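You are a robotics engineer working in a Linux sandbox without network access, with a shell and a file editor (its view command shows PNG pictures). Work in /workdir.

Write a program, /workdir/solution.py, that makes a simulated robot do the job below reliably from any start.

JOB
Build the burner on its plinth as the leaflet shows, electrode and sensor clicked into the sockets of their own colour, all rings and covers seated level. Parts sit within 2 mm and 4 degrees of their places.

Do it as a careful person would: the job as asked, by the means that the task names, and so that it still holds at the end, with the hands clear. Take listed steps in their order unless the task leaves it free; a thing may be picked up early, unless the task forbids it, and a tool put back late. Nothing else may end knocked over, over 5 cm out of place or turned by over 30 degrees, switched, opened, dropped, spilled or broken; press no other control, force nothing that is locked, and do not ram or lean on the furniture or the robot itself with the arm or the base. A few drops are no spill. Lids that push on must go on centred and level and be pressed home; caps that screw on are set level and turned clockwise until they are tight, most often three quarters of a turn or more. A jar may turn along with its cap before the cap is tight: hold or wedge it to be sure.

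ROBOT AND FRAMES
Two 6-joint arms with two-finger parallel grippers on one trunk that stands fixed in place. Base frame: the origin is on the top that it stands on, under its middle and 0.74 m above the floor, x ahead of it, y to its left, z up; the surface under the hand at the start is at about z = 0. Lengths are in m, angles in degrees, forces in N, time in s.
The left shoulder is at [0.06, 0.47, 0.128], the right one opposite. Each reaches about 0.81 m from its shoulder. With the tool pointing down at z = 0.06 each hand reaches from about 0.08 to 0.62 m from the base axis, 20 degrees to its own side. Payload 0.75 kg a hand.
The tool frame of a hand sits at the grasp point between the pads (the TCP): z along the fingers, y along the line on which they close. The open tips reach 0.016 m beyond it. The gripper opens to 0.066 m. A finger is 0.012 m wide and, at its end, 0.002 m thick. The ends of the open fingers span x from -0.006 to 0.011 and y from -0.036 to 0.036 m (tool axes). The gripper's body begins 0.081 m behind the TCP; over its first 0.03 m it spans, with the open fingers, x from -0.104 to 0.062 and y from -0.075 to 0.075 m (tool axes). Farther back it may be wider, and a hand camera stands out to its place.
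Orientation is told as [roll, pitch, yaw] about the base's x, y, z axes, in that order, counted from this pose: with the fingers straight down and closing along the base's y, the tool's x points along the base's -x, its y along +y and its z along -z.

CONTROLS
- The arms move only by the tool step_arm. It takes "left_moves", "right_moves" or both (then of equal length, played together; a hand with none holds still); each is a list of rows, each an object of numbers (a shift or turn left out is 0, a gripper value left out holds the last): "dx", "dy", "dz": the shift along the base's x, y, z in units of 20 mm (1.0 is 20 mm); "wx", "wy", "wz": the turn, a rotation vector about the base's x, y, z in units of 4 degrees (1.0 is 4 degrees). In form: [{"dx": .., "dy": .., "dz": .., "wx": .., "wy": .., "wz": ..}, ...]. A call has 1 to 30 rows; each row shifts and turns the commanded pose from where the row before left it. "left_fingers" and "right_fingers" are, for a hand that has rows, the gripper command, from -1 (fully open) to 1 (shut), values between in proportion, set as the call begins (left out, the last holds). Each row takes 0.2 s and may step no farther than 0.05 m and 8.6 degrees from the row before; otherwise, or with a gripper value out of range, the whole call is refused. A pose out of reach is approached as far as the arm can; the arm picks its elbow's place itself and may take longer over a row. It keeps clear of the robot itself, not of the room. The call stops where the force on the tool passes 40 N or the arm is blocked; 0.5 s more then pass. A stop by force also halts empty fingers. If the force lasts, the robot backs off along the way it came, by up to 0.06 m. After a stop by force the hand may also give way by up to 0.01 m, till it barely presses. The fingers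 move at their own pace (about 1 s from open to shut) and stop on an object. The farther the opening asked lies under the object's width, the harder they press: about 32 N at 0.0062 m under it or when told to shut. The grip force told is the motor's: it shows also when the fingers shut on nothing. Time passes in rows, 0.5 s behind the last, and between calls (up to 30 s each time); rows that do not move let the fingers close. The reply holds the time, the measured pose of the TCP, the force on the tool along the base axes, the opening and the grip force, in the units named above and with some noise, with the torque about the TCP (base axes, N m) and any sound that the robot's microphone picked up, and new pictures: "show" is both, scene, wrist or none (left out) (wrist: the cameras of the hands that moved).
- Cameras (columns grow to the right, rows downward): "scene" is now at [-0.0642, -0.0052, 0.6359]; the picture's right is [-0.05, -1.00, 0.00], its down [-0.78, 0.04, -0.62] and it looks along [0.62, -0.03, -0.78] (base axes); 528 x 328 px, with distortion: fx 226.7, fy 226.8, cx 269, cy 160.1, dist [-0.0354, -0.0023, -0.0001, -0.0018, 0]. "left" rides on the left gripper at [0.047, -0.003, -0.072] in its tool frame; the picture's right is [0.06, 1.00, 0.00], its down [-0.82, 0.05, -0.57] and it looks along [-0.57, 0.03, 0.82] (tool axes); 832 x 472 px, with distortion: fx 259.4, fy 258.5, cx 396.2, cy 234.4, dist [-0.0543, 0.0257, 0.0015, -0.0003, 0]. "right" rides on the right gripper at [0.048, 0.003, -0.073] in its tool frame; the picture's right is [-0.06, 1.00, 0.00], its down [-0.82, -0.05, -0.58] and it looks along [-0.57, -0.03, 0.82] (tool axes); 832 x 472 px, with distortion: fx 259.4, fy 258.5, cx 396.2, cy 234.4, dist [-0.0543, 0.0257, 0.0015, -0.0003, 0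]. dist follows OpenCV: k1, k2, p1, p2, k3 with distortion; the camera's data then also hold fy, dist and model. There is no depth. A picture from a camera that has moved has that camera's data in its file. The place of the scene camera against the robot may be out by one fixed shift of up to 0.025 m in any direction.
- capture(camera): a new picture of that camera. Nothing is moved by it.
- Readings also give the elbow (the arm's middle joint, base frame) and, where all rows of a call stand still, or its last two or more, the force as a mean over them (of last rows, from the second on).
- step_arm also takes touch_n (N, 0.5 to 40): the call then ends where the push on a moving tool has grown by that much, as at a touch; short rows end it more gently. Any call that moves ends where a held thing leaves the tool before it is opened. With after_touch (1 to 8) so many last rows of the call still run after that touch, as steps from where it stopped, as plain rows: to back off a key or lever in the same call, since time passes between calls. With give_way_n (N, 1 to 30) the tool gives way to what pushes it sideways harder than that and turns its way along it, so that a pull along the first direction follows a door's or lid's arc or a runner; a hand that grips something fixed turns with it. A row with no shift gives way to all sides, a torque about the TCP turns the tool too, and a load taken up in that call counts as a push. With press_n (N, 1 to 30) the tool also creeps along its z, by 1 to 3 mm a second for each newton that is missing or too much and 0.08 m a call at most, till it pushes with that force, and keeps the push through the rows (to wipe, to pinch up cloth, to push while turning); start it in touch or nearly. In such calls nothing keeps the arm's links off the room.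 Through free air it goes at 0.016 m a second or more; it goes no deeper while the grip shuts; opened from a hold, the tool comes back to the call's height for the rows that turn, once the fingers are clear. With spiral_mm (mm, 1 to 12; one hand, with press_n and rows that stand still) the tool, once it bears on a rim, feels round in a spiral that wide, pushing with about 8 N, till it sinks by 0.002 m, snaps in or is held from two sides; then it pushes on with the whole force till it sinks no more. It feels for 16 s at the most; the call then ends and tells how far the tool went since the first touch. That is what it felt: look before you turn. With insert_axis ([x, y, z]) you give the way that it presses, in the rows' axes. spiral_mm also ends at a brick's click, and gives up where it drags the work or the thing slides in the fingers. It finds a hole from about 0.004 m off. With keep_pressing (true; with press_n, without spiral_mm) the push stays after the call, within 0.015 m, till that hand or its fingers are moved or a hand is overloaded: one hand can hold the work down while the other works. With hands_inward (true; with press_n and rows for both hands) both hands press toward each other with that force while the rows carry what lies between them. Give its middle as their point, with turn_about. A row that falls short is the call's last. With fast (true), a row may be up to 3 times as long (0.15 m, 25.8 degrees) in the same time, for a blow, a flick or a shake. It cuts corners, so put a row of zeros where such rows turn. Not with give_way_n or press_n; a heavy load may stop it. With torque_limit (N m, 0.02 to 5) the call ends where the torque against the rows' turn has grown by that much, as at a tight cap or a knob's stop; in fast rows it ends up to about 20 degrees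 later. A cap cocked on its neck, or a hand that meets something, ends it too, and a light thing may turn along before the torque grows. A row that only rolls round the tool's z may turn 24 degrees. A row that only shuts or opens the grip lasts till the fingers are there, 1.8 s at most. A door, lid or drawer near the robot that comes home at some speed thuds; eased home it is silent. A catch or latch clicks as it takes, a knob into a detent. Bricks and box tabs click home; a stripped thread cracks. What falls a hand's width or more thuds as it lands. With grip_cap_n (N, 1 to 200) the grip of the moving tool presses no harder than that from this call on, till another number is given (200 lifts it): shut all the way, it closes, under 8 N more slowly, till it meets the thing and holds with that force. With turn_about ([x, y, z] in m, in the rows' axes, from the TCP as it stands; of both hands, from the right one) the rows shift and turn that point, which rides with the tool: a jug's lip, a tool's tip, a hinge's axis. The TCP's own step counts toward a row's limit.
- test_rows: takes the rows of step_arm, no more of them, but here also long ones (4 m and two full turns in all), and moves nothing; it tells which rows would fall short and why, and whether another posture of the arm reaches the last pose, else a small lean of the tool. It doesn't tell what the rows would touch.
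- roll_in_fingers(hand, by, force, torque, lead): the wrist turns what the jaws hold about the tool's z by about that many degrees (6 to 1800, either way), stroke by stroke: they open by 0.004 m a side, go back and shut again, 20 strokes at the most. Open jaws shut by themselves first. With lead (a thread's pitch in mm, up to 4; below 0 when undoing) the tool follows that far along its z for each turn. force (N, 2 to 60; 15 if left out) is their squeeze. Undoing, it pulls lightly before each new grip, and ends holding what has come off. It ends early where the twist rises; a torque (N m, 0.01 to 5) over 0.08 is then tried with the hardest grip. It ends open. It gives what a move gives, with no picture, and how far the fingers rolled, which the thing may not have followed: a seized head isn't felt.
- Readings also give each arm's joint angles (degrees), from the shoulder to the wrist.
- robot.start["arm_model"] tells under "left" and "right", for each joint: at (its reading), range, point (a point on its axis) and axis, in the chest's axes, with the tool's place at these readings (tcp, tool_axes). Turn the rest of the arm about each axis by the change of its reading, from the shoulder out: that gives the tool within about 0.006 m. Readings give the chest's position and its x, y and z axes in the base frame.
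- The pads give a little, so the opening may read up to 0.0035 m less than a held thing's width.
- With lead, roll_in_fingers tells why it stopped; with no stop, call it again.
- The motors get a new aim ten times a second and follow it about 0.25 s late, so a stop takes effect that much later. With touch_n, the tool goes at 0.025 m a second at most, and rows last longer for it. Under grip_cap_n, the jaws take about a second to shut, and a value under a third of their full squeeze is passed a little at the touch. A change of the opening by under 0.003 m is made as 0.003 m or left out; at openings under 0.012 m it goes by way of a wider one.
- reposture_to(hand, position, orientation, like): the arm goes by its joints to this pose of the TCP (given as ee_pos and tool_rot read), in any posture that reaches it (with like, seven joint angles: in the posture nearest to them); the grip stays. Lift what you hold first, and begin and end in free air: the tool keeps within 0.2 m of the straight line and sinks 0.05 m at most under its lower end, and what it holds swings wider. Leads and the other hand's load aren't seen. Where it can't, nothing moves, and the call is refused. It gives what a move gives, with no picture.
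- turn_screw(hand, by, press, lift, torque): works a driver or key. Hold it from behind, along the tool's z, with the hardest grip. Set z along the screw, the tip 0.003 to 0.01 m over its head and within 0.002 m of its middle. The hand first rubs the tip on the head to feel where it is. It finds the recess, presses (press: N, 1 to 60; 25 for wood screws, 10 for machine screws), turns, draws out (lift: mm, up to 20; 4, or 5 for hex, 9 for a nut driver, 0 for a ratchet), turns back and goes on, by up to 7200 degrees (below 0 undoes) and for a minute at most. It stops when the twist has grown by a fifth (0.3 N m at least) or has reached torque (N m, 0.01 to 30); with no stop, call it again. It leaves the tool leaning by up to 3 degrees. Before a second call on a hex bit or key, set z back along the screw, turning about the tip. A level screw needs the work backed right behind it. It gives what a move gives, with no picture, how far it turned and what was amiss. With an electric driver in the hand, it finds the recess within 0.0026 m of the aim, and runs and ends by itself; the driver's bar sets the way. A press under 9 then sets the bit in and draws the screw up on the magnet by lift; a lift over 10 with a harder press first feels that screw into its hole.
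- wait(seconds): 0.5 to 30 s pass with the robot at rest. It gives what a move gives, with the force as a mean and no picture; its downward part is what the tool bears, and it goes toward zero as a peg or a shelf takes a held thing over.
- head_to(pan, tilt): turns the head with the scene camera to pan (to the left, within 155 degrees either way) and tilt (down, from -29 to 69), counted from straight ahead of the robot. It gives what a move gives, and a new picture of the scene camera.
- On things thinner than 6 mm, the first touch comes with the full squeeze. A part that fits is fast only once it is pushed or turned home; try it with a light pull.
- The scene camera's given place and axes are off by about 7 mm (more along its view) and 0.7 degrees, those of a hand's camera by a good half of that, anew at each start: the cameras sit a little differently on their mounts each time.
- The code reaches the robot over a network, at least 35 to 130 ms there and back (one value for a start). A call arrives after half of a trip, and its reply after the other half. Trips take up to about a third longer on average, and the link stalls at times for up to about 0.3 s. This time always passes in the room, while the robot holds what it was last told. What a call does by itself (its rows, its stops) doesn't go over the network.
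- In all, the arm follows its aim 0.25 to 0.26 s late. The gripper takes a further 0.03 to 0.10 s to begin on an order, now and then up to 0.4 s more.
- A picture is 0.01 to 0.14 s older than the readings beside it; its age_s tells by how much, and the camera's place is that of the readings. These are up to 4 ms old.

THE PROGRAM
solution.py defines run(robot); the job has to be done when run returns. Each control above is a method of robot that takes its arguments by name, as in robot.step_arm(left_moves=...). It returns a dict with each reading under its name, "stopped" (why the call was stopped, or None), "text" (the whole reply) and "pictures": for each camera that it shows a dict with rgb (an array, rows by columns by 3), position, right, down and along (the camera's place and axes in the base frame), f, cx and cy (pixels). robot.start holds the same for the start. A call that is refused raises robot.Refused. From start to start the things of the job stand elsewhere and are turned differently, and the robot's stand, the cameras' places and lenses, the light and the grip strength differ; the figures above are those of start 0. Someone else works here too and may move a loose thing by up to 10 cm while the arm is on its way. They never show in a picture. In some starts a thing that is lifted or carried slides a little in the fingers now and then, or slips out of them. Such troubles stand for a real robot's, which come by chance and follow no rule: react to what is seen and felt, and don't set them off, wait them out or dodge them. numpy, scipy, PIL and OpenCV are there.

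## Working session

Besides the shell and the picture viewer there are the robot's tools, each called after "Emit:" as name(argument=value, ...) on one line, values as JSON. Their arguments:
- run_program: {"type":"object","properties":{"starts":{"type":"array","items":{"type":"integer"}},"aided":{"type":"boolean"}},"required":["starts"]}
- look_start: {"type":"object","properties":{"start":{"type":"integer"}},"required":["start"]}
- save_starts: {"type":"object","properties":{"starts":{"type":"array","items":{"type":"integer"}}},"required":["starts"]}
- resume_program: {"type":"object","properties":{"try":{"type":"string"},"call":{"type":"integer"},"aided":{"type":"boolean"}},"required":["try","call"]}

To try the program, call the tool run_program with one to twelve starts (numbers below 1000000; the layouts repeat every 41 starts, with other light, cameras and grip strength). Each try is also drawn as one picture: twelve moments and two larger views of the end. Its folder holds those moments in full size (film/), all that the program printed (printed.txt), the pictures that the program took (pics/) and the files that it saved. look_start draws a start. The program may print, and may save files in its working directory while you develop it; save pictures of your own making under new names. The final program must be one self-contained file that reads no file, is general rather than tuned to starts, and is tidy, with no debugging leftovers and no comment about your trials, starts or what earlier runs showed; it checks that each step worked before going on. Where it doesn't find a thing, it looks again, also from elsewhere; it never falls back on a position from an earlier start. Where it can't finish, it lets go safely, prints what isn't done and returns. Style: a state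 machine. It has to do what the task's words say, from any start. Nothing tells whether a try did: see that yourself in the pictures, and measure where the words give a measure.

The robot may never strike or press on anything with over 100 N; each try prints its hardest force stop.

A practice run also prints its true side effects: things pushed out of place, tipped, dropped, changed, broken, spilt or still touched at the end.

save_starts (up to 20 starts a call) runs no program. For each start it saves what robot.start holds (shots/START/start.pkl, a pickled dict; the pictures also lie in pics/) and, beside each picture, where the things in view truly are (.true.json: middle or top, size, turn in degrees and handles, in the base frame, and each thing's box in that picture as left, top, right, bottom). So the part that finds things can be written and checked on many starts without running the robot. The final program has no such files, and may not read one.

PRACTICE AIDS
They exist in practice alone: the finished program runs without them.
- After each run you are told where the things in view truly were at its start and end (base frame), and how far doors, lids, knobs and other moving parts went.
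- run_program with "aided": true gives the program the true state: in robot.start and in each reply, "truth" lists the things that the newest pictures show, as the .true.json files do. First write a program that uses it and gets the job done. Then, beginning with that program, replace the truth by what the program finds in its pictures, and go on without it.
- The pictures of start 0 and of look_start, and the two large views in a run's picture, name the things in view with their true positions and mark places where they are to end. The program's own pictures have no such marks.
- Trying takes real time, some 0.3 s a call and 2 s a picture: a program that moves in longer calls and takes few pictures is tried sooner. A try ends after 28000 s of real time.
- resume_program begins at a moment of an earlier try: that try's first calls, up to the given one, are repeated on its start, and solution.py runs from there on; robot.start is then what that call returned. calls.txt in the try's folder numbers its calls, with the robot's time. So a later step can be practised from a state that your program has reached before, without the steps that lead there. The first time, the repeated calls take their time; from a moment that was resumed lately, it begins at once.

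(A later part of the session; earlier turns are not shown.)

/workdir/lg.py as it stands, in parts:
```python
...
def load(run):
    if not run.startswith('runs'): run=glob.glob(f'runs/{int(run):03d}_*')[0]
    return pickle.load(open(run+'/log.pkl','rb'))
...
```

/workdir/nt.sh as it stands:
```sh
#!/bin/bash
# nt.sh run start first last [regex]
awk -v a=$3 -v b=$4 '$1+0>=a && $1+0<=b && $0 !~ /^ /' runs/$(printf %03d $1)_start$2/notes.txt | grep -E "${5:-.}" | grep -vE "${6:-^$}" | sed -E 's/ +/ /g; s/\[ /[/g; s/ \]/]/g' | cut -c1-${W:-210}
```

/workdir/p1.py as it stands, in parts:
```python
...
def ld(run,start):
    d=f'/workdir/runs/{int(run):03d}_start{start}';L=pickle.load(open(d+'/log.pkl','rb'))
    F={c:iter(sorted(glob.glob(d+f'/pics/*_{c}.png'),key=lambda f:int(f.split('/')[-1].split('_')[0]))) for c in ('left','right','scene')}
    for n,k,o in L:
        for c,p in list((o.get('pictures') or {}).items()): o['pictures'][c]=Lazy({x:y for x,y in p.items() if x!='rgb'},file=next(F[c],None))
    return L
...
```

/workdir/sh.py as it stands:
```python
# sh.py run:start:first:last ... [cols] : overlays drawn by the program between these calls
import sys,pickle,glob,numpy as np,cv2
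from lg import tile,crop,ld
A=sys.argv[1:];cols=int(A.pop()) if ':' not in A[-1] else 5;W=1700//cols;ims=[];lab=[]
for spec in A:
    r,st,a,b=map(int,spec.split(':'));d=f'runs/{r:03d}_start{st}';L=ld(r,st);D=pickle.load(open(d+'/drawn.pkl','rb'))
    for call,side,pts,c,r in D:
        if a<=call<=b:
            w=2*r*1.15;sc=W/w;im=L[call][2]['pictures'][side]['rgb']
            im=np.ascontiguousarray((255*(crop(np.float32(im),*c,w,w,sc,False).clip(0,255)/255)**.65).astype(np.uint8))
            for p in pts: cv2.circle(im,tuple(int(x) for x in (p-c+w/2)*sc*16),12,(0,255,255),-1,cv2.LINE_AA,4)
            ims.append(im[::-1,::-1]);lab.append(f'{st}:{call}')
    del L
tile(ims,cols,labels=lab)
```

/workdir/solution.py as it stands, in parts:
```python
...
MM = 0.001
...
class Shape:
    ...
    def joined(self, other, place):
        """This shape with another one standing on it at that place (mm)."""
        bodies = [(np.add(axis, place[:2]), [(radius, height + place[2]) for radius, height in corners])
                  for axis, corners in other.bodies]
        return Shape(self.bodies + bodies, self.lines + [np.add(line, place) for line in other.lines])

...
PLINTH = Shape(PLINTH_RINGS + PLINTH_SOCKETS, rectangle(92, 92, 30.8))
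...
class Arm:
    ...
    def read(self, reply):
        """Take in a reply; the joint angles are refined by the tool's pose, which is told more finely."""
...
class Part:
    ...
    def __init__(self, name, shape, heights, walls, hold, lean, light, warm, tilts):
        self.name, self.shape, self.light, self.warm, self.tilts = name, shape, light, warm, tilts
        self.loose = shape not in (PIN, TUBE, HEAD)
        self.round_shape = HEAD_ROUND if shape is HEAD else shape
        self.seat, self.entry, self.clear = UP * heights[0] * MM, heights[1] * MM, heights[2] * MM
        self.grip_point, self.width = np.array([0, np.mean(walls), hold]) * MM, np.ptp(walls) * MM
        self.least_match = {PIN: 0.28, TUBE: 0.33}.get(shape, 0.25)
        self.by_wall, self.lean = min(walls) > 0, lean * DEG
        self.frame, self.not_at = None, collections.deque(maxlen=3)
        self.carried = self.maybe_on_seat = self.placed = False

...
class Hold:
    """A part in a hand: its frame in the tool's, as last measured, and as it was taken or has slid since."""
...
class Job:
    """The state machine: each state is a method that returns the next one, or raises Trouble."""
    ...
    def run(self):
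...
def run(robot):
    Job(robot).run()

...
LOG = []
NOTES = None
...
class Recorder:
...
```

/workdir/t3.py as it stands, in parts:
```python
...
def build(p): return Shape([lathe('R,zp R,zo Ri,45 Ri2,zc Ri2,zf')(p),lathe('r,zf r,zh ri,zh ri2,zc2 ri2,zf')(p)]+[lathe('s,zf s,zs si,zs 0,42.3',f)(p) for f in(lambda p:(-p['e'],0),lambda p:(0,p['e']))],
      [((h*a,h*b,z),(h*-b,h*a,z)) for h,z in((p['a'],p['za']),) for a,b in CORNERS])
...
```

```bash
cd /workdir && cat ex14.py; cat build.py; cat src/dev*.py 2>/dev/null | head -80; ls
```

```text
# resume with the state of an earlier try: calibration taken from its folder, first parts placed
import pickle as _p
_D, _PLACED, _LATCHED = '/workdir/runs/023_start60/', 4, 0
def run(robot):
    now = robot.start
    robot.start = dict(_p.load(open(_D + 'log.pkl', 'rb'))[0][2])
    for c in ('left', 'right'): robot.start['pictures'][c]['rgb'] = np.zeros((472, 832, 3), np.uint8)
    job = Job(robot); b = job.bench
    cal, b.plinth = _p.load(open(_D + 'cal.pkl', 'rb'))
    for a, (e, m) in zip(b.arms, cal):
        a.set_errors(e); a.mount = m; a.read(now); a.aim, a.command, a.sag = a.joints, a.reading, np.zeros(6)
    def calibrate():
        t = job.table
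        for part, s in zip(t.parts, _p.load(open('/workdir/snaps/holds_23_60.pkl', 'rb'))[0]['seats']):
            part.seat = s
        t.stages = [PLINTH]
        for part in t.parts: t.stages.append(t.stages[-1].joined(part.shape, part.seat / MM))
        for part in t.parts[:_PLACED]: part.placed = True
        t.holder = level_pose(0.4, -0.4, 0); job.calibrated = True; b.ear.latched = _LATCHED; job.arm = b.arms[0]; job.part = t.parts[3]
        return job.survey
    job.calibrate = calibrate
    job.run()
# build.py dev [extra.py] [run call] | final
import sys,glob,re
src=''.join(open(f).read() for f in sorted(glob.glob('/workdir/src/*.py')))
if sys.argv[1]=='final':
    src=''.join(l for l in src.splitlines(True) if not l.strip().startswith('trace'))
    assert 'trace' not in src
else:
    a=sys.argv[2:]
    if a and a[0].endswith('.py'): src+='\n'+open(a.pop(0)).read()
    src+='\nRESUME = %r\n'%((glob.glob(f'/workdir/runs/{a[0]}*')[0]+'/log.pkl',int(a[1])) if a else None,)
    src+=open('/workdir/harness.py').read()
compile(src,'solution.py','exec');open('/workdir/solution.py','w').write(src);print(len(src.splitlines()),'lines')
an1.py
an2.py
an3.py
an4.py
an5.py
an6.py
an7.py
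an8.py
an9.py
armx.py
ba.py
base.py
build.py
c_parts_old.py
cal
cal35.pkl
dv.py
ed.py
ex1.py
ex10.py
ex11.py
ex12.py
ex13.py
ex14.py
ex15.py
ex2.py
ex3.py
ex4.py
ex5.py
ex6.py
ex7.py
ex8.py
ex9.py
fing.pkl
g_c.py
g_f.py
g_f2.py
g_p.py
g_pl.py
g_pl2.py
geo.py
harness.py
hv.py
kin.py
lg.py
mon.txt
mont.py
nt.sh
o1.txt
o2.txt
p1.py
p2.py
p3.py
p4.py
p5.py
p6.py
p7.py
p8.py
pics
pl.pkl
pl2.pkl
plot.py
replay.py
runs
sh.py
shots
snaps
solution.py
src
src_v15
src_v18
src_v20
src_v23
src_v25
src_v27
st.py
st2.py
st3.py
start0
survey.py
t1.py
t10.py
t11.py
t12.py
t13.py
t14.py
t15.py
t16.py
t17.py
t18.py
t19.py
t2.py
t20.py
t21.py
t22.py
t23.py
t24.py
t25.py
t26.py
t27.py
t28.py
t29.py
t3.py
t30.py
t31.py
t32.py
t33.py
t34.py
t35.py
t36.py
t37.py
t38.py
t39.py
t4.py
t40.py
t41.py
t42.py
t43.py
t44.py
t45.py
t46.py
t47.py
t48.py
t5.py
t50.py
t6.py
t7.py
t8.py
t9.py
tile.py
v
```

```bash
cd /workdir && cat harness.py; cat replay.py; cat t47.py; cat lg.py
```

```text
# ================================================================ development harness
import os, pickle, time, traceback, glob
np.set_printoptions(precision=3, suppress=True, linewidth=200)
LOG = []
NOTES = None
def fmt(g): return str(np.round(g[:3] / MM, 1)) + str(np.round(g[3:] / DEG, 2))
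def trace(*a):
    clock = next((o['clock'] for _, _, o in LOG[::-1] if 'clock' in o), 0)
    print(len(LOG) - 1, clock, *a, file=NOTES, flush=True)
def trace_view(v): v.call = len(LOG) - 1
def trace_tint(s, t): s.tint = np.round(t, 2)
def trace_keep(b): pickle.dump(([(a.errors, a.mount) for a in b.arms], b.plinth), open('cal.pkl', 'wb'))
def trace_search(*a): pass
def trace_(*a): pass
DRAWN = []
def trace_draw(views, shape, frame, at=None):
    for v in views:
        if not hasattr(v, 'call'): continue
        pts = v.pixels(carry(frame, v.outline(shape, frame)[0]))
        centre = carry(frame, UP * shape.height / 2 if at is None else at)
        size = 0.03 if at is not None else max(shape.radius * 1.25, shape.height * 0.7)
        DRAWN.append((v.call, v.arm.side, np.float32(pts), v.pixels(centre), size * 259 / np.linalg.norm(centre - v.frame[:3, 3])))
class Recorder:
    def __init__(s, robot, past=()):
        s.robot = robot; s.past = list(past)
        s.start = s.past.pop(0)[2] if s.past else robot.start
        s.Refused = robot.Refused if robot else RuntimeError
        LOG.append(('start', {}, s.start))
    def __getattr__(s, name):
        def call(**k):
            if s.past:
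                n, k0, o = s.past.pop(0)
                assert n == name, ('replay differs', len(LOG), n, name)
            elif s.robot is None: raise KeyboardInterrupt
            else: o = getattr(s.robot, name)(**k); o['wall'] = time.time()
            LOG.append((name, k, dict(o, pictures={c: {x: y for x, y in p.items() if x != 'rgb'} for c, p in (o.get('pictures') or {}).items()})))
            return o
        return call
real_run = run
def run(robot):
    global NOTES
    NOTES = open('notes.txt', 'w')
    try: real_run(Recorder(robot))
    except Exception: trace(traceback.format_exc()); print(traceback.format_exc()[-600:])
    finally: pickle.dump(LOG, open('log.pkl', 'wb')); pickle.dump(DRAWN, open('drawn.pkl', 'wb'))
# replay.py run start : replays a run's own solution on its log and dumps the inputs of every Hold.measure
import sys,pickle,os,time
import lg
rn,st=int(sys.argv[1]),int(sys.argv[2])
src=open(f'/workdir/runs/{rn:03d}_start{st}/solution.py').read()
L=lg.ld(rn,st)
os.makedirs(f'/tmp/rp{st}',exist_ok=True);os.chdir(f'/tmp/rp{st}')
exec(compile(src,'sol','exec'))
NOTES=open('notes.txt','w')
H=[]
old=Hold.measure
def measure(s,view):
    rec=dict(call=view.call,part=s.part.name,side=s.arm.side,gripped=s.gripped,before=s.frame,tool=s.arm.tool(view.joints),cam=view.frame,mount=s.arm.mount,opening=view.opening,
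             hiders=[(JOB.table.stages.index(a),b) for a,b in view.hiders],seats=[p.seat for p in JOB.table.parts],now=s.arm.tool(),hold=id(s),plinth=JOB.plinth,taken=s.taken_from)
    old(s,view);rec['after']=s.frame;H.append(rec)
Hold.measure=measure
t=time.time()
JOB=Job(Recorder(None,L))
try: JOB.run()
except BaseException as e: print('ended',repr(e))
pickle.dump(H,open(f'/workdir/snaps/holds_{rn}_{st}.pkl','wb'));print(st,len(H),len(LOG),len(L),time.time()-t)
# replay a run's own solution and dump the inputs of last looks and inspections of the tube
import sys,pickle,os,lg
rn,st,last=map(int,sys.argv[1:4])
src=open(f'/workdir/runs/{rn:03d}_start{st}/solution.py').read();L=lg.ld(rn,st)[:last]
os.makedirs(f'/tmp/rp{st}',exist_ok=True);os.chdir(f'/tmp/rp{st}')
exec(compile(src,'sol','exec'));NOTES=open('notes.txt','w')
OUT=[];_d=trace_draw
def trace_draw(views,shape,frame,at=None):
    if shape is TUBE and len(views)==2:
        OUT.append(dict(views=[dict(call=v.call,side=v.arm.side,frame=v.frame,open=np.packbits(v.open),bright=v.brightness) for v in views],prior=JOB.part.frame,frame=frame,plinth=JOB.bench.plinth,holder=JOB.table.holder))
JOB=Job(Recorder(None,L))
try: JOB.run()
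except BaseException as e: print('ended',repr(e))
pickle.dump(OUT,open(f'/workdir/snaps/tube_{rn}_{st}.pkl','wb'));print(len(OUT))
import pickle,numpy as np,cv2,glob
def load(run):
    if not run.startswith('runs'): run=glob.glob(f'runs/{int(run):03d}_*')[0]
    return pickle.load(open(run+'/log.pkl','rb'))
def pics(L):
    out=[]
    for i,(n,k,o) in enumerate(L):
        for c,p in o.get('pictures',{}).items():
            if i>0: out.append(dict(p,cam=c,tag=o.get('tag'),i=i,o=o))
    return out
def tile(ims,cols,out='v/a.png',labels=None):
    ims=[np.ascontiguousarray(i if i.ndim==3 else np.dstack([i]*3)).astype(np.uint8) for i in ims]
    if labels is not None:
        for i,l in zip(ims,labels): cv2.putText(i,str(l),(3,14),0,0.5,(255,255,0),1)
    H=max(i.shape[0] for i in ims);W=max(i.shape[1] for i in ims)
    ims=[np.pad(i,((0,H-i.shape[0]),(0,W-i.shape[1]),(0,0))) for i in ims]
    while len(ims)%cols: ims.append(ims[0]*0)
    cv2.imwrite(out,np.vstack([np.hstack(ims[i:i+cols]) for i in range(0,len(ims),cols)])[:,:,::-1])
def crop(im,u,v,w,h,sc,rot=True):
    M=np.array([[sc,0,w*sc/2-u*sc],[0,sc,h*sc/2-v*sc]],float)
    o=cv2.warpAffine(im,M,(int(w*sc),int(h*sc)),flags=cv2.INTER_CUBIC)
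    return o[::-1,::-1] if rot else o

class Lazy(dict):
    def __missing__(s,k):
        if k!='rgb': raise KeyError(k)
        return cv2.imread(s['file'])[:,:,::-1].copy()
def ld(run,start):
    d=f'/workdir/runs/{int(run):03d}_start{start}';L=pickle.load(open(d+'/log.pkl','rb'))
    F={c:iter(sorted(glob.glob(d+f'/pics/*_{c}.png'),key=lambda f:int(f.split('/')[-1].split('_')[0]))) for c in ('left','right','scene')}
    for n,k,o in L:
        for c,p in list((o.get('pictures') or {}).items()): o['pictures'][c]=Lazy({x:y for x,y in p.items() if x!='rgb'},file=next(F[c],None))
    return L
```

```bash
cd /workdir && for s in 143 184 225 55 58 62 64 66 67 68 70; do echo "--- $s"; grep -E "SETBACK|heard|!!|slide|dipped" runs/027_start$s/notes.txt | sed -E 's/ +/ /g' | cut -c1-260; done
```

```text
--- 143
123 198.0 heard ['heard: snap'] 1
191 281.9 heard ['heard: snap'] 2
235 347.2 SETBACK the fingers do not get round it
273 419.8 SETBACK it is not where it was seen
308 488.1 SETBACK it is not where it was seen
343 559.4 SETBACK it is not where it was seen
380 629.8 SETBACK it is not where it was seen
418 701.1 SETBACK it is not where it was seen
454 771.4 SETBACK it is not where it was seen
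455 773.5 !! None ["right hand out of reach, approached as far as the arm can: row 5 (row 5: the arm would meet the robot's body; short by 0.004 m and 1.0 degrees)"]
499 855.8 SETBACK it was moved
536 926.1 SETBACK it is not where it was seen
571 996.9 SETBACK it is not where it was seen
640 1081.0 SETBACK it was moved
--- 184
131 208.9 heard ['heard: snap'] 1
195 293.5 heard ['heard: snap'] 2
225 333.9 SETBACK the fingers do not get round it
389 588.4 slide (37, 1.5) (34, 2.8) (26, 1.7) (21, 0.7) (19, 1.0) (11, 0.9) (10, 0.9) (6, 0.7) (1, 0.3)
389 588.4 dipped [-0.4 -0. 1.1][ 0.1 0.74 -0.59] [-5.1 8.1 1.4]
--- 225
130 203.9 heard ['heard: snap'] 1
201 293.6 heard ['heard: snap'] 2
345 494.1 slide (31, 1.1) (31, 1.2) (30, 0.4) (22, 2.0) (18, 0.8) (15, 0.5) (11, 0.6)
345 494.1 dipped [ 0.3 -0.4 11. ][-0.05 -0.13 0.98] [ 1.3 -1.8 2.8]
430 592.5 heard ['heard: pop'] 1
431 593.3 heard ['heard: snap'] 2
439 601.7 SETBACK it does not go home
631 841.2 SETBACK it does not go home
--- 55
127 198.9 heard ['heard: snap'] 1
190 275.3 heard ['heard: snap'] 2
275 378.8 slide (36, 1.8) (32, 1.4) (29, 0.9) (26, 0.5) (23, 0.7) (18, 0.7) (16, 1.0) (13, 0.9) (10, 0.3) (7, 0.2) (3, 0.8) (1, 0.7)
275 378.8 dipped [-0.5 0.4 0.8][-0.55 -0.4 0.03] [-2.7 -2.1 4.3]
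311 430.8 SETBACK the fingers do not get round it
403 553.6 SETBACK it does not go home
422 577.0 !! None ["left hand out of reach, approached as far as the arm can: row 10 (row 10: the arm would meet the robot's body; short by 0.002 m and 3.0 degrees)"]
423 577.8 !! None ["left hand out of reach, approached as far as the arm can: row 1 (row 1: the arm would meet the robot's body; short by 0.014 m and 2.0 degrees)"]
486 666.6 !! stopped in row 7 (right hand): the held thing left the tool; the commanded pose is now the measured one []
487 667.4 SETBACK it is not between the fingers
--- 58
43 72.7 !! None ["right hand out of reach, approached as far as the arm can: row 2 (row 2: the arm would meet the robot's body; short by 0.004 m and 1.0 degrees)"]
129 194.8 heard ['heard: snap'] 1
192 267.1 heard ['heard: snap'] 2
287 379.1 slide (36, 1.5) (34, 1.6) (28, 0.7) (24, 2.1) (23, 1.7) (17, 0.6) (13, 0.2) (7, 0.7) (3, 1.0) (1, 1.2)
287 379.1 dipped [-0.4 1. 1.1][-0.11 -0.12 0.41] [-1.2 3.9 1.9]
418 533.7 !! None ["right hand out of reach, approached as far as the arm can: row 5 (row 5: the arm would meet the robot's body; short by 0.005 m and 0.0 degrees)"]
420 535.4 !! None ["right hand out of reach, approached as far as the arm can: row 1 (row 1: the arm would meet the robot's body; short by 0.006 m and 1.0 degrees)"]
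434 554.3 !! None ["right hand out of reach, approached as far as the arm can: row 7 (row 7: the arm would meet the robot's body; short by 0.003 m and 0.0 degrees)"]
434 554.3 SETBACK the arm was stopped on its way
435 555.1 !! None ["right hand out of reach, approached as far as the arm can: row 1 (row 1: the arm would meet the robot's body; short by 0.007 m and 3.0 degrees)"]
589 743.3 !! None ["right hand out of reach, approached as far as the arm can: row 8 (row 8: the arm would meet the robot's body; short by 0.003 m and 2.0 degrees)"]
590 744.0 !! None ["right hand out of reach, approached as far as the arm can: row 1 (row 1: the arm would meet the robot's body; short by 0.009 m and 5.0 degrees)"]
592 745.4 !! None ["right hand out of reach, approached as far as the arm can: row 1 (row 1: the arm would meet the robot's body; short by 0.019 m and 4.0 degrees)"]
594 746.2 !! None ["right hand out of reach, approached as far as the arm can: row 1 (row 1: the arm would meet the robot's body; short by 0.018 m and 4.0 degrees)"]
596 747.0 !! None ["right hand out of reach, approached as far as the arm can: row 1 (row 1: the arm would meet the robot's body; short by 0.019 m and 4.0 degrees)"]
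597 747.8 !! None ["right hand out of reach, approached as far as the arm can: row 1 (row 1: the arm would meet the robot's body; short by 0.014 m and 4.0 degrees)"]
597 747.8 SETBACK the arm was stopped on its way
--- 62
139 211.3 heard ['heard: snap'] 1
215 296.3 heard ['heard: snap'] 2
305 402.7 slide (36, 1.5) (30, 0.3) (24, 1.0) (20, 0.6) (14, 0.7) (10, 0.9) (5, 1.1) (2, 1.1) (0, 0.8)
305 402.7 dipped [0.7 0.2 0.4][-0.17 0.25 0.46] [-3.5 8.7 0.9]
--- 64
135 202.7 heard ['heard: snap'] 1
197 279.4 heard ['heard: snap'] 2
292 395.4 slide (42, 2.3) (40, 1.8) (31, 1.2) (30, 2.8) (25, 0.8) (20, 1.0) (17, 1.2) (10, 0.8) (8, 1.0)
292 395.4 dipped [1. 0.2 8.1][-0.05 -0.84 0.17] [ 2. -5.3 4.3]
422 536.7 !! stopped in row 6 (right hand): the held thing left the tool; the commanded pose is now the measured one []
422 536.7 SETBACK the arm was stopped on its way
--- 66
129 192.5 SETBACK it does not go home
172 235.5 heard ['heard: snap'] 1
231 307.1 heard ['heard: snap'] 2
324 420.9 heard ['heard: pop'] 1
325 421.9 heard ['heard: snap'] 2
326 422.9 slide (35, 2.7) (32, 2.9) (25, 1.4) (23, 1.8) (16, 1.1) (14, 1.4) (11, 1.6) (4, 1.6) (1, 1.4)
326 422.9 dipped [-1. -0.9 0.8][ 0.51 0.33 -0.04] [-6.6 11.6 -0.5]
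--- 67
134 210.7 heard ['heard: snap'] 1
206 296.8 heard ['heard: snap'] 2
303 421.1 slide (36, 1.7) (31, 1.8) (24, 1.2) (20, 0.5) (18, 0.7) (12, 0.9) (7, 0.0) (5, 0.6) (2, 0.3)
303 421.1 dipped [0. 0.1 1.9][ 0.47 0.85 -0.93] [ 0.5 -0.5 6.2]
--- 68
130 207.0 heard ['heard: snap'] 1
195 293.7 heard ['heard: snap'] 2
293 418.0 slide (40, 2.6) (37, 1.1) (34, 3.3) (27, 1.1) (21, 0.8) (18, 0.9) (14, 0.6) (10, 0.7) (3, 1.3) (0, 1.2)
293 418.0 dipped [1.2 0.3 0.5][ 0.24 -0.02 0.38] [-4.4 7.3 2.2]
--- 70
131 199.8 heard ['heard: snap'] 1
176 254.1 SETBACK it is not on its seat
230 342.3 heard ['heard: snap'] 2
319 454.1 slide (34, 0.4) (31, 2.5) (26, 1.4) (23, 0.7) (19, 0.5) (15, 1.0) (11, 1.2) (7, 0.9) (4, 1.4) (1, 0.5)
319 454.1 dipped [-0.3 -0.1 1.1][ 0.15 -1.07 -0.41] [ 0.3 -1. 2.2]
```

```bash
cd /workdir && W=250 ./nt.sh 27 70 140 232 . "swing|search (black|spoked|brass|mixing)"; python3 sh.py 27:70:155:215 6
```

```text
140 212.2 inspect 0.48 [0.57 0.67] [0.216 0.437 -0.434] [0.379 -0.382 0.011] 0.9
140 212.2 == grasp flame sensor
140 212.2 plans [(1.1, 'right', 6, 24), (1.2, 'right', 6, 24), (1.2, 'right', 6, 24), (1.3, 'right', 6, 24)]
145 218.6 last look 0.48 0.46 [0.62 0.67] [1.4 0.5 -2.2][0.15 -0.09 0.]
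147 221.4 hover 0.6 0 drag 1.13
147 221.4 reach [-0.4 1.2 -0.6][0.14 -0.05 -0.24]
148 222.4 grip 0 0.0085
148 222.4 == lift flame sensor
151 226.5 hold 0.42 64 [-0.1 -0.2 -0.2][0.08 2.39 -0.01] slid 0.4 [-0.5 -0.2 1.1][0.04 3.23 -0.01]
151 226.5 == bring flame sensor
151 226.5 seats [0.2 0.2 0.2]
154 231.2 hold 0.56 63 [0.3 0. -0.][-0.01 1.45 0.] slid 0.57 [0.2 0. 0.9][0.03 2.38 -0.]
154 231.2 plinth 0.56 601 [0.2 -0.1 0.1][0.11 -0.09 -0.02]
154 231.2 == align flame sensor
157 234.8 hover -0.3 1 drag 0.62
159 236.4 hold 0.46 63 [0.2 0.1 -0.][-0.02 1.52 0.] slid 0.48 [0.3 0. 0.9][0.02 2.65 -0.]
159 236.4 plinth 0.54 545 [-0.2 -0.2 0.4][-0.04 -0.03 0.05]
159 236.4 steer (0.5, 0.2) [0.4 0.3 -0.][-0.24 0.15 0.2]
160 237.3 hold 0.43 63 [0.2 0.1 -0.][-0.02 1.43 0.] slid 0.48 [0.3 0.1 1.][-0.02 2.7 0.]
160 237.3 plinth 0.52 532 [-0.1 -0.1 -0.1][-0.03 0.03 0.02]
160 237.3 aligned [1. 0.1 15.5][-0.35 -1.23 -0.23]
160 237.3 == insert flame sensor
163 241.3 sink [0.8, 0.25, 0.01] [0.2 -3.9 9.3]
163 241.3 sunk [0.6 1.3 6.3][-0.08 -0.5 -0.28]
164 242.1 stir 1 0.9
165 243.1 sink [0.05] [-0.9 -4.3 4.6]
165 243.1 sunk [2.1 0.1 -1.4][-0.33 -0.34 -0.18]
165 243.1 == centre flame sensor
165 243.1 == release flame sensor
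166 244.0 relaxed [2.1 0.1 -1.4][-0.43 -0.33 -0.14] [1.2 -0.4 3.4]
167 245.0 grip 0.0242 0.0246
167 245.0 let go [2. 0.2 -1.5][-0.53 -0.28 -0.04] [1.3 0. 1.9]
169 248.5 == verify flame sensor
173 251.2 allows right hand would fall short: row 5, 6, 7 (row 5: the arm would meet the robot's body; short by 0.003 m and 3.0 degrees; no clear posture reaches the last pose from here; it does with the tool turned by [-15.0, 26.0, -4.0] degrees abo
176 254.1 plinth 0.61 1209 [0.4 0.2 -0.4][-0. 0.01 0.]
176 254.1 verify 0.23 [0.85 0.34] [1.1 0. 1.7][0.2 -1.22 -0.] level 0.49 [0.636 0.033 1.257]
176 254.1 SETBACK it is not on its seat
176 254.1 == survey flame sensor
204 284.5 find plinth 0.57 [-0.6 0.3 0.3][0.02 -0.1 -0.03]
204 284.5 fixtures 3 0.2 [0.409 -0.383 -0.001]
204 284.5 search flame sensor 0.39 (array([0.19 , -0.018, 0.056]), 5)
204 284.5 == choose flame sensor
204 284.5 plans [(1.0, 'right', 12, 24), (1.1, 'left', 18, 24), (1.1, 'left', 12, 24), (1.1, 'right', 6, 24)]
204 284.5 == verify flame sensor
208 319.3 allows right hand would fall short: row 5, 6, 7 (row 5: the arm would meet the robot's body; short by 0.003 m and 3.0 degrees; no clear posture reaches the last pose from here; it does with the tool turned by [-15.0, 26.0, -4.0] degrees abo
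211 322.2 plinth 0.61 1267 [0.3 -0.2 -0.2][0.03 -0.06 0.02]
211 322.2 verify 0.35 [0.9 0.37] [0.7 0.2 0.9][-0.14 -0.14 0.] level 0.51 [0.656 0.32 0.854]
211 322.2 == choose flame sensor
211 322.2 == latch flame sensor
211 322.2 plans [(1.0, 'right', 0, 18), (1.0, 'right', 0, 18), (1.0, 'right', 0, 18), (1.1, 'right', 0, 18)]
215 327.4 hover -1.0 0 drag 0.62
215 327.4 reach [2. 0. 1.][0.09 -0.29 0.18]
217 330.1 hover 0.2 0 drag 0.62
217 330.1 reach [-1.9 0.6 -0.2][0.23 -0.1 0.04]
223 335.1 steer (1.4, 0.2) 0 (0.9, 0.2) 3 (0.6, 0.2) 3 (1.3, 0.3) 4 (0.6, 0.4) 3 (0.5, 0.3) [0.4 0.2 0.][0.32 0.06 -0.42]
224 336.5 grip 0 0.0014
225 337.5 pressed [-0.7 -0.7 -0.3][-0.36 -0.14 0.51] [0.4 1.9 1.]
226 338.5 pressed [-0.7 -0.8 -0.5][-0.39 -0.15 0.47] [0. 2. 3.5]
227 339.4 pressed [-0.8 -1. -0.6][-0.36 -0.15 0.47] [1. 0.6 4.8]
228 340.4 pressed [-0.9 -1.1 -0.6][-0.38 -0.17 0.48] [1. 2.2 9.]
229 341.4 pressed [-1.5 -1.8 -0.5][-0.5 -0.1 0.49] [-0.4 -2.3 8.]
230 342.3 heard ['heard: snap'] 2
230 342.3 pressed [-1.8 -1.6 -1.4][-0.4 -0.03 0.48] [2.2 12.1 13.]
232 344.7 grip 0.018000000000000002 0.0182
```

View /workdir/v/a.png

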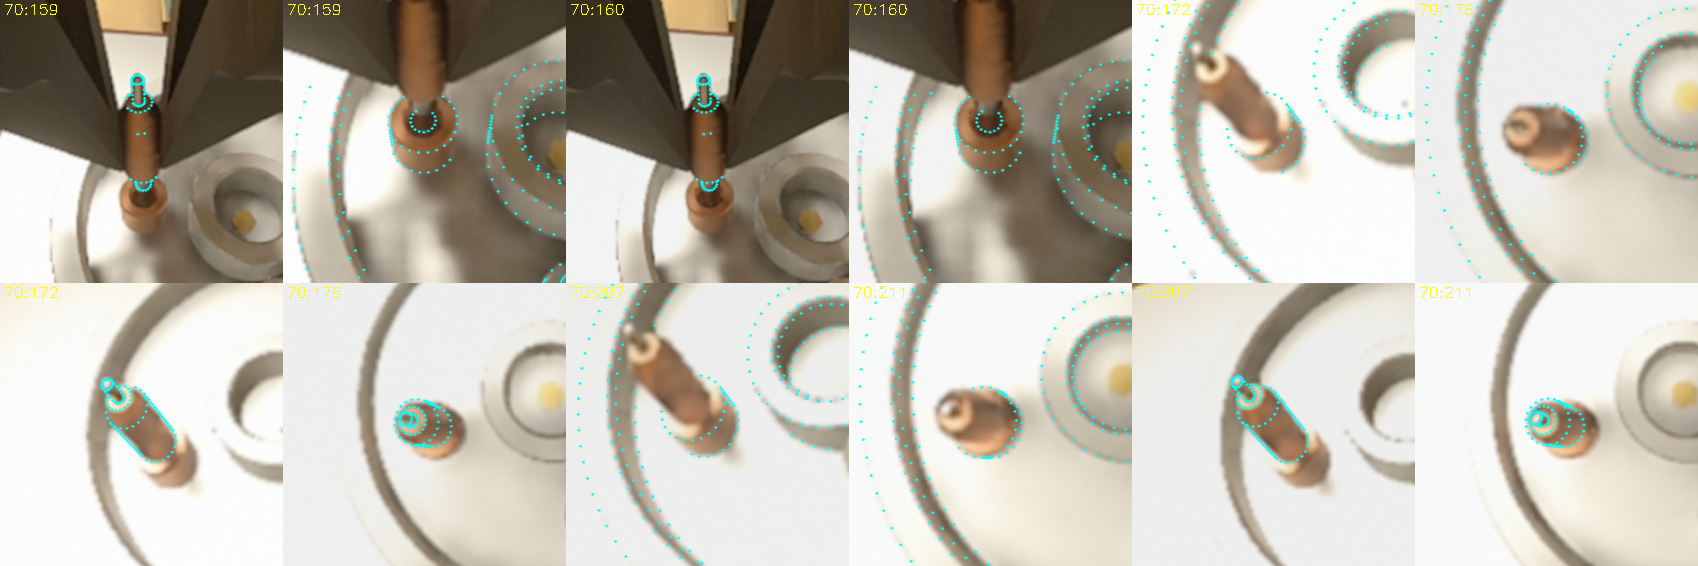

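```bash
cd /workdir && for d in runs/02[0-7]_*; do awk -v d=${d#runs/} '/ == /{st=$4" "$5" "$6} /left the tool|not between/{print d, $1, $2, st, substr($0,index($0,$3),70)}' $d/notes.txt; done; ls -d runs/02[0-7]_* | cut -c6-8 | uniq -c
```

```text
020_start20 181 305.7 click flame sensor !! stopped in row 2 (right hand): the held thing left the tool; the co
020_start20 184 310.4 withdraw flame sensor TROUBLE it is not between the fingers
023_start59 455 664.9 lift black ring !! stopped in row 1 (right hand): the held thing left the tool; the co
026_start48 324 423.2 bring   !! stopped in row 1 (left hand): the held thing left the tool; the com
026_start61 409 479.9 bring   !! stopped in row 8 (left hand): the held thing left the tool; the com
027_start55 486 666.6 lift brass crown !! stopped in row 7 (right hand): the held thing left the tool; the co
027_start55 487 667.4 lift brass crown SETBACK it is not between the fingers
027_start64 422 536.7 lift black ring !! stopped in row 6 (right hand): the held thing left the tool; the co
     10 020
      8 021
      8 022
     12 023
      1 024
     12 025
      6 026
     12 027
```

```bash
cd /workdir && W=230 ./nt.sh 27 58 405 440 . "search"; W=230 ./nt.sh 27 58 570 600 . "search"
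```

```text
406 523.7 swing right [-0.1 1.1 -2.6][-0.11 1.54 -0.59] q [73. -36. 149. -20. 75. 45.]
407 524.5 inspect 0.49 [0.56 0.69] [-0.151 2.021 1.484] [0.195 -0.368 0.011] 26.6
407 524.5 == grasp brass crown
407 524.5 plans [(5.2, 'right', 24, 58), (5.4, 'right', 18, 58), (6.1, 'right', 24, 58), (6.3, 'right', 18, 58)]
408 524.5 allows right hand would fall short: row 6, 7, 8, 9, 10, 11, 12, 13, 14, 15, 16 (row 6: the arm would meet the robot's body; short by 0.0 m and 5.0 degrees; no clear posture reaches the last pose from here; it does with t
409 524.5 allows right hand would fall short: row 6, 7, 8, 9, 10, 11, 12, 13, 14, 15, 16 (row 6: the arm would meet the robot's body; short by 0.0 m and 4.0 degrees; no clear posture reaches the last pose from here; it does with t
410 524.5 allows right hand would fall short: row 6, 7, 8, 9, 10, 11, 12, 13, 14, 15, 16 (row 6: the arm would meet the robot's body; short by 0.001 m and 11.0 degrees; no clear posture reaches the last pose from here; it does wit
411 524.5 allows right hand would fall short: row 6, 7, 8, 9, 10, 11, 12, 13, 14, 15, 16 (row 6: the arm would meet the robot's body; short by 0.001 m and 7.0 degrees; no clear posture reaches the last pose from here; it does with
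413 527.7 swing right [1.5 0.3 1.2][0.79 0.41 -0.11] q [56. -32. 147. -13. 70. 42.]
416 531.2 last look 0.5 0.61 [0.46 0.75] [0.3 0.1 1.2][0.39 -3.26 0.26]
418 533.7 !! None ["right hand out of reach, approached as far as the arm can: row 5 (row 5: the arm would meet the robot's body; short by 0.005 m and 0.0 degrees)"]
418 533.7 reach [1.1 0.2 -7.1][-0.18 0.06 0.15]
420 535.4 !! None ["right hand out of reach, approached as far as the arm can: row 1 (row 1: the arm would meet the robot's body; short by 0.006 m and 1.0 degrees)"]
425 541.9 hover 1.9 4 drag 2.0
425 541.9 reach [5.2 -2. -1.9][1.81 -1.41 -0.17]
432 551.2 hover 1.8 4 drag 2.0
432 551.2 reach [-4.1 0.3 -1.8][-0.81 0.75 0.25]
434 554.3 !! None ["right hand out of reach, approached as far as the arm can: row 7 (row 7: the arm would meet the robot's body; short by 0.003 m and 0.0 degrees)"]
434 554.3 SETBACK the arm was stopped on its way
434 554.3 == survey brass crown
435 555.1 !! None ["right hand out of reach, approached as far as the arm can: row 1 (row 1: the arm would meet the robot's body; short by 0.007 m and 3.0 degrees)"]
439 561.7 swing right [3.9 5.7 16.3][3.51 -3.76 -0.43] q [16. -31. 120. -1. 99. 17.]
570 724.0 hover -0.1 1 drag 1.17
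572 725.5 hold 0.6 40 [0.1 -0. -0.3][0.29 -0.48 -0.06] slid 0.63 [0.6 0. -1.1][0.42 0.56 -0.1]
572 725.5 plinth 0.59 291 [0. -0. -0.][-0.07 0. -0.]
575 728.0 steer (1.1, 0.2) 3 (0.8, 0.2) 3 (0.6, 0.3) 3 (0.1, 0.2) [0.1 0.1 -0.][-0.18 -0.06 0.7]
576 728.8 hold 0.62 40 [0.1 -0.1 -0.2][0.23 -0.68 -0.05] slid 0.62 [0.1 -0.1 -0.2][0.23 -0.68 -0.05]
576 728.8 plinth 0.59 291 [-0.1 -0. 0.1][0.03 -0. 0.]
576 728.8 aligned [-0.7 -0.9 12.7][-1.41 0.66 -0.7]
576 728.8 == insert black cover
579 733.0 sink [0.79, 0.6, 0.02] [-3.5 -7.4 3.1]
579 733.0 sunk [-0.6 0.4 0.2][-0.18 0.18 -0.71]
580 733.7 hold 0.53 40 [0. 0. -0.1][0.31 -0.69 -0.06] slid 0.53 [0. 0. -0.1][0.31 -0.69 -0.06]
580 733.7 plinth 0.56 255 [0.1 -0.2 0.1][-0.06 -0.03 -0.01]
580 733.7 in [-0.5 0.1 -0.][-0.19 0.22 -0.7]
580 733.7 == centre black cover
580 733.7 == release black cover
581 734.9 relaxed [-0.7 0.1 0.][-0.1 0.39 -0.64] [-1.8 -5. -4.3]
582 735.9 grip 0.063 0.0629
582 735.9 let go [-0.9 -0.1 0.9][-0.07 0.34 -0.84] [-2.9 -7.3 -3.8]
584 738.6 == verify black cover
586 740.2 swing right [-3.1 -1.2 -1.7][0.36 -0.57 1.86] q [55. 20. 79. 21. 81. -12.]
589 743.3 !! None ["right hand out of reach, approached as far as the arm can: row 8 (row 8: the arm would meet the robot's body; short by 0.003 m and 2.0 degrees)"]
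589 743.3 swing right [-1.9 0.7 -1.1][-0.24 -0.98 -2.28] q [77. 18. 81. -17. 79. 13.]
590 744.0 !! None ["right hand out of reach, approached as far as the arm can: row 1 (row 1: the arm would meet the robot's body; short by 0.009 m and 5.0 degrees)"]
590 744.0 plinth 0.62 705 [0.1 0. -0.4][0.04 0.05 0.08]
590 744.0 verify 0.69 [0.31 0.24] [-0.6 0.3 -0.4][-0.13 -0.56 -0.01] level 0.69 [-0.656 0.286 -0.362]
590 744.0 == choose black cover
590 744.0 == finish None
591 744.0 allows right hand would fall short: row 1 (row 1: the arm would meet the robot's body; short by 0.008 m and 4.0 degrees; another posture of the arm reaches the last pose)
592 745.4 !! None ["right hand out of reach, approached as far as the arm can: row 1 (row 1: the arm would meet the robot's body; short by 0.019 m and 4.0 degrees)"]
593 745.4 allows right hand would fall short: row 1 (row 1: the arm would meet the robot's body; short by 0.008 m and 4.0 degrees; another posture of the arm reaches the last pose)
594 746.2 !! None ["right hand out of reach, approached as far as the arm can: row 1 (row 1: the arm would meet the robot's body; short by 0.018 m and 4.0 degrees)"]
595 746.2 allows right hand would fall short: row 1 (row 1: the arm would meet the robot's body; short by 0.008 m and 4.0 degrees; another posture of the arm reaches the last pose)
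596 747.0 !! None ["right hand out of reach, approached as far as the arm can: row 1 (row 1: the arm would meet the robot's body; short by 0.019 m and 4.0 degrees)"]
597 747.8 !! None ["right hand out of reach, approached as far as the arm can: row 1 (row 1: the arm would meet the robot's body; short by 0.014 m and 4.0 degrees)"]
597 747.8 SETBACK the arm was stopped on its way
```

```bash
cd /workdir && cat > t51.py <<'E'
import sys,pickle,numpy as np
np.set_printoptions(precision=2,suppress=True,linewidth=200)
r,s,a,b=map(int,sys.argv[1:5]);L=pickle.load(open(f'runs/{r:03d}_start{s}/log.pkl','rb'))
for i in range(a,b+1):
    n,k,o=L[i]
    side='left' if 'left_moves' in k else 'right';R=np.array([[x.get(c,0) for c in ('dx','dy','dz','wx','wy','wz')] for x in k.get(side+'_moves',[{}])])*[20,20,20,4,4,4]
    print(i,n,len(R),'first',R[0],'sum',R.sum(0),o.get(side+'_ee_pos'),o.get(side+'_tool_rot'),o.get(side+'_joint angles'),o.get(side+'_elbow'))
    print('    ',[l for l in o['text'].split('\n') if 'reach' in l or 'command' in l])
E
python3 t51.py 27 58 586 597
```

```text
586 step_arm 5 first [ 4.3  -1.43 -1.86 -0.83  2.18 -0.14] sum [ 17.46 -17.52  26.35   2.26  20.66   4.09] [0.2651, -0.0572, 0.1579] [20.8, -3.9, 62.8] [54.6, 19.5, 0.0, 79.4, 21.4, 81.0, -12.4] [0.151, -0.3422, 0.3909]
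     []
587 step_arm 1 first [ 0.  0.  0. -0.  0. -0.] sum [ 0.  0.  0. -0.  0. -0.] [0.2651, -0.0571, 0.1581] [20.9, -3.9, 62.8] [54.6, 19.6, 0.0, 79.4, 21.5, 81.0, -12.4] [0.151, -0.3422, 0.3909]
     []
588 test_rows 8 first [-1.44 -0.08  8.02 -0.44 -1.48 -0.03] sum [-44.93  13.97   0.95 -14.48 -35.36   2.32] None None None None
     ['every row is in reach']
589 step_arm 8 first [-2.37  0.29 18.05  0.43 -2.25  0.15] sum [-45.93  13.88  -5.82 -15.21 -35.44   2.  ] [0.2208, -0.0437, 0.1523] [-16.1, -4.3, 67.3] [76.5, 18.4, 0.0, 81.2, -16.9, 79.4, 12.8] [0.0949, -0.323, 0.3939]
     ["right hand out of reach, approached as far as the arm can: row 8 (row 8: the arm would meet the robot's body; short by 0.003 m and 2.0 degrees)"]
590 step_arm 1 first [-8.13 -2.71 -0.59 -3.03 -2.94  2.09] sum [-8.13 -2.71 -0.59 -3.03 -2.94  2.09] [0.2208, -0.0437, 0.1521] [-16.1, -4.3, 67.3] [76.5, 18.4, 0.0, 81.2, -16.9, 79.3, 12.8] [0.0949, -0.323, 0.3939]
     ["right hand out of reach, approached as far as the arm can: row 1 (row 1: the arm would meet the robot's body; short by 0.009 m and 5.0 degrees)"]
591 test_rows 16 first [-4.83 -6.54  0.86 -2.98 -2.79  1.39] sum [  -2.69 -378.46   87.13    9.71    8.99  -66.31] None None None None
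     ["right hand would fall short: row 1 (row 1: the arm would meet the robot's body; short by 0.008 m and 4.0 degrees; another posture of the arm reaches the last pose)"]
592 step_arm 5 first [-1.62 -3.78 18.5  -1.66 -2.98  2.1 ] sum [21.61 -4.14 31.16 -3.82 -2.12  2.21] [0.2207, -0.0435, 0.152] [-16.1, -4.2, 67.3] [76.5, 18.5, 0.0, 81.2, -16.9, 79.3, 12.8] [0.0949, -0.323, 0.3939]
     ["right hand out of reach, approached as far as the arm can: row 1 (row 1: the arm would meet the robot's body; short by 0.019 m and 4.0 degrees)"]
593 test_rows 16 first [-4.83 -6.57  0.82 -2.92 -2.81  1.41] sum [  -2.59 -378.66   87.23    9.79    8.93  -66.31] None None None None
     ["right hand would fall short: row 1 (row 1: the arm would meet the robot's body; short by 0.008 m and 4.0 degrees; another posture of the arm reaches the last pose)"]
594 step_arm 5 first [-1.61 -3.8  18.46 -1.6  -3.01  2.12] sum [21.61 -4.15 31.11 -3.76 -2.14  2.22] [0.2207, -0.0435, 0.1518] [-16.1, -4.2, 67.3] [76.5, 18.5, 0.0, 81.3, -16.9, 79.3, 12.8] [0.0949, -0.323, 0.3939]
     ["right hand out of reach, approached as far as the arm can: row 1 (row 1: the arm would meet the robot's body; short by 0.018 m and 4.0 degrees)"]
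595 test_rows 16 first [-4.84 -6.61  0.82 -2.92 -2.81  1.41] sum [  -2.59 -378.66   87.43    9.79    8.93  -66.31] None None None None
     ["right hand would fall short: row 1 (row 1: the arm would meet the robot's body; short by 0.008 m and 4.0 degrees; another posture of the arm reaches the last pose)"]
596 step_arm 5 first [-1.62 -3.83 18.46 -1.6  -3.01  2.13] sum [21.6  -4.2  31.11 -3.76 -2.14  2.23] [0.2207, -0.0435, 0.1516] [-16.2, -4.2, 67.3] [76.6, 18.5, 0.0, 81.3, -17.0, 79.3, 12.9] [0.0949, -0.323, 0.3939]
     ["right hand out of reach, approached as far as the arm can: row 1 (row 1: the arm would meet the robot's body; short by 0.019 m and 4.0 degrees)"]
597 step_arm 16 first [-4.67 -9.73  8.18 -2.2  -2.8   1.02] sum [  -6.56 -379.62   89.53   10.69    9.07  -66.3 ] [0.2206, -0.0438, 0.1512] [-16.2, -4.2, 67.3] [76.6, 18.5, 0.0, 81.3, -17.0, 79.3, 12.9] [0.0951, -0.322, 0.3941]
     ["right hand out of reach, approached as far as the arm can: row 1 (row 1: the arm would meet the robot's body; short by 0.014 m and 4.0 degrees)"]
```

```bash
cd /workdir && cat > snap.py <<'E'
# snap.py run start call [call ...]: replays a run's own solution and dumps the job's state after these calls
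import sys,pickle,os,lg,copy
rn,st=int(sys.argv[1]),int(sys.argv[2]);CALLS=list(map(int,sys.argv[3:]))
src=open(f'/workdir/runs/{rn:03d}_start{st}/solution.py').read();L=lg.ld(rn,st)[:max(CALLS)+1]
os.makedirs(f'/tmp/rp{st}',exist_ok=True);os.chdir(f'/tmp/rp{st}')
exec(compile(src,'sol','exec'));NOTES=open('notes.txt','w')
def dump(call):
    J=JOB;b,t=J.bench,J.table
    S=dict(start={k:v for k,v in L[0][2].items() if k!='pictures'},pics={c:{k:v for k,v in p.items() if k!='file'} for c,p in L[0][2]['pictures'].items()},
      arms=[{k:v for k,v in vars(a).items() if k not in('robot','ear')} for a in b.arms],latched=b.ear.latched,plinth=b.plinth,
      table=dict(boards=t.boards,holder=t.holder),parts=[{k:getattr(p,k) for k in('seat','frame','carried','maybe_on_seat','placed')} for p in t.parts],
      job=dict(plinth=J.plinth,seat=J.seat,calibrated=J.calibrated),part=J.part and t.parts.index(J.part),arm=J.arm and b.arms.index(J.arm),
      hold=J.hold and {k:v for k,v in vars(J.hold).items() if k not in('arm','part')})
    pickle.dump(S,open(f'/workdir/snaps/state_{rn}_{st}_{call}.pkl','wb'));print('dumped',call)
class R(Recorder):
    def __getattr__(s,name):
        f=Recorder.__getattr__(s,name)
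        def call(**k):
            if len(LOG)-1 in CALLS: dump(len(LOG)-1)
            return f(**k)
        return call
JOB=Job(R(None,L))
try: JOB.run()
except BaseException as e: print('ended',repr(e))
E
cat > resume.py <<'E'

import pickle as _p
def restored(robot, name):
    S = _p.load(open(f'/workdir/snaps/state_{name}.pkl', 'rb'))
    robot.start = dict(S['start'], pictures={c: dict(p, rgb=np.zeros((472, 832, 3), np.uint8)) for c, p in S['pics'].items()})
    job = Job(robot); b, t = job.bench, job.table
    for a, d in zip(b.arms, S['arms']): vars(a).update(d)
    b.ear.latched, b.plinth = S['latched'], S['plinth']
    vars(t).update(S['table']); vars(job).update(S['job'])
    for p, d in zip(t.parts, S['parts']): vars(p).update(d)
    t.stages = [PLINTH]
    for part in t.parts: t.stages.append(t.stages[-1].joined(part.shape, part.seat / MM))
    job.part = None if S['part'] is None else t.parts[S['part']]
    job.arm = None if S['arm'] is None else b.arms[S['arm']]
    if S['hold']:
        job.hold = Hold.__new__(Hold); vars(job.hold).update(S['hold'], arm=job.arm, part=job.part)
    return job
def go_on(job, state):
    real = job.calibrate
    def first():
        job.calibrate = real
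        return getattr(job, state)
    job.calibrate = first
    job.run()
E
python3 - <<'E'
import re
s=open('/workdir/build.py').read()
s=s.replace("src+='\\n'+open(a.pop(0)).read()","src+='\\n'+open('/workdir/resume.py').read()+open(a.pop(0)).read()")
open('/workdir/build.py','w').write(s)
E
cat build.py | grep resume; time python3 snap.py 27 57 171 173 205
```

```text
    if a and a[0].endswith('.py'): src+='\n'+open('/workdir/resume.py').read()+open(a.pop(0)).read()
dumped 171
dumped 173
dumped 205
ended KeyboardInterrupt()
real	0m35.687s
user	0m35.406s
sys	0m0.879s
```

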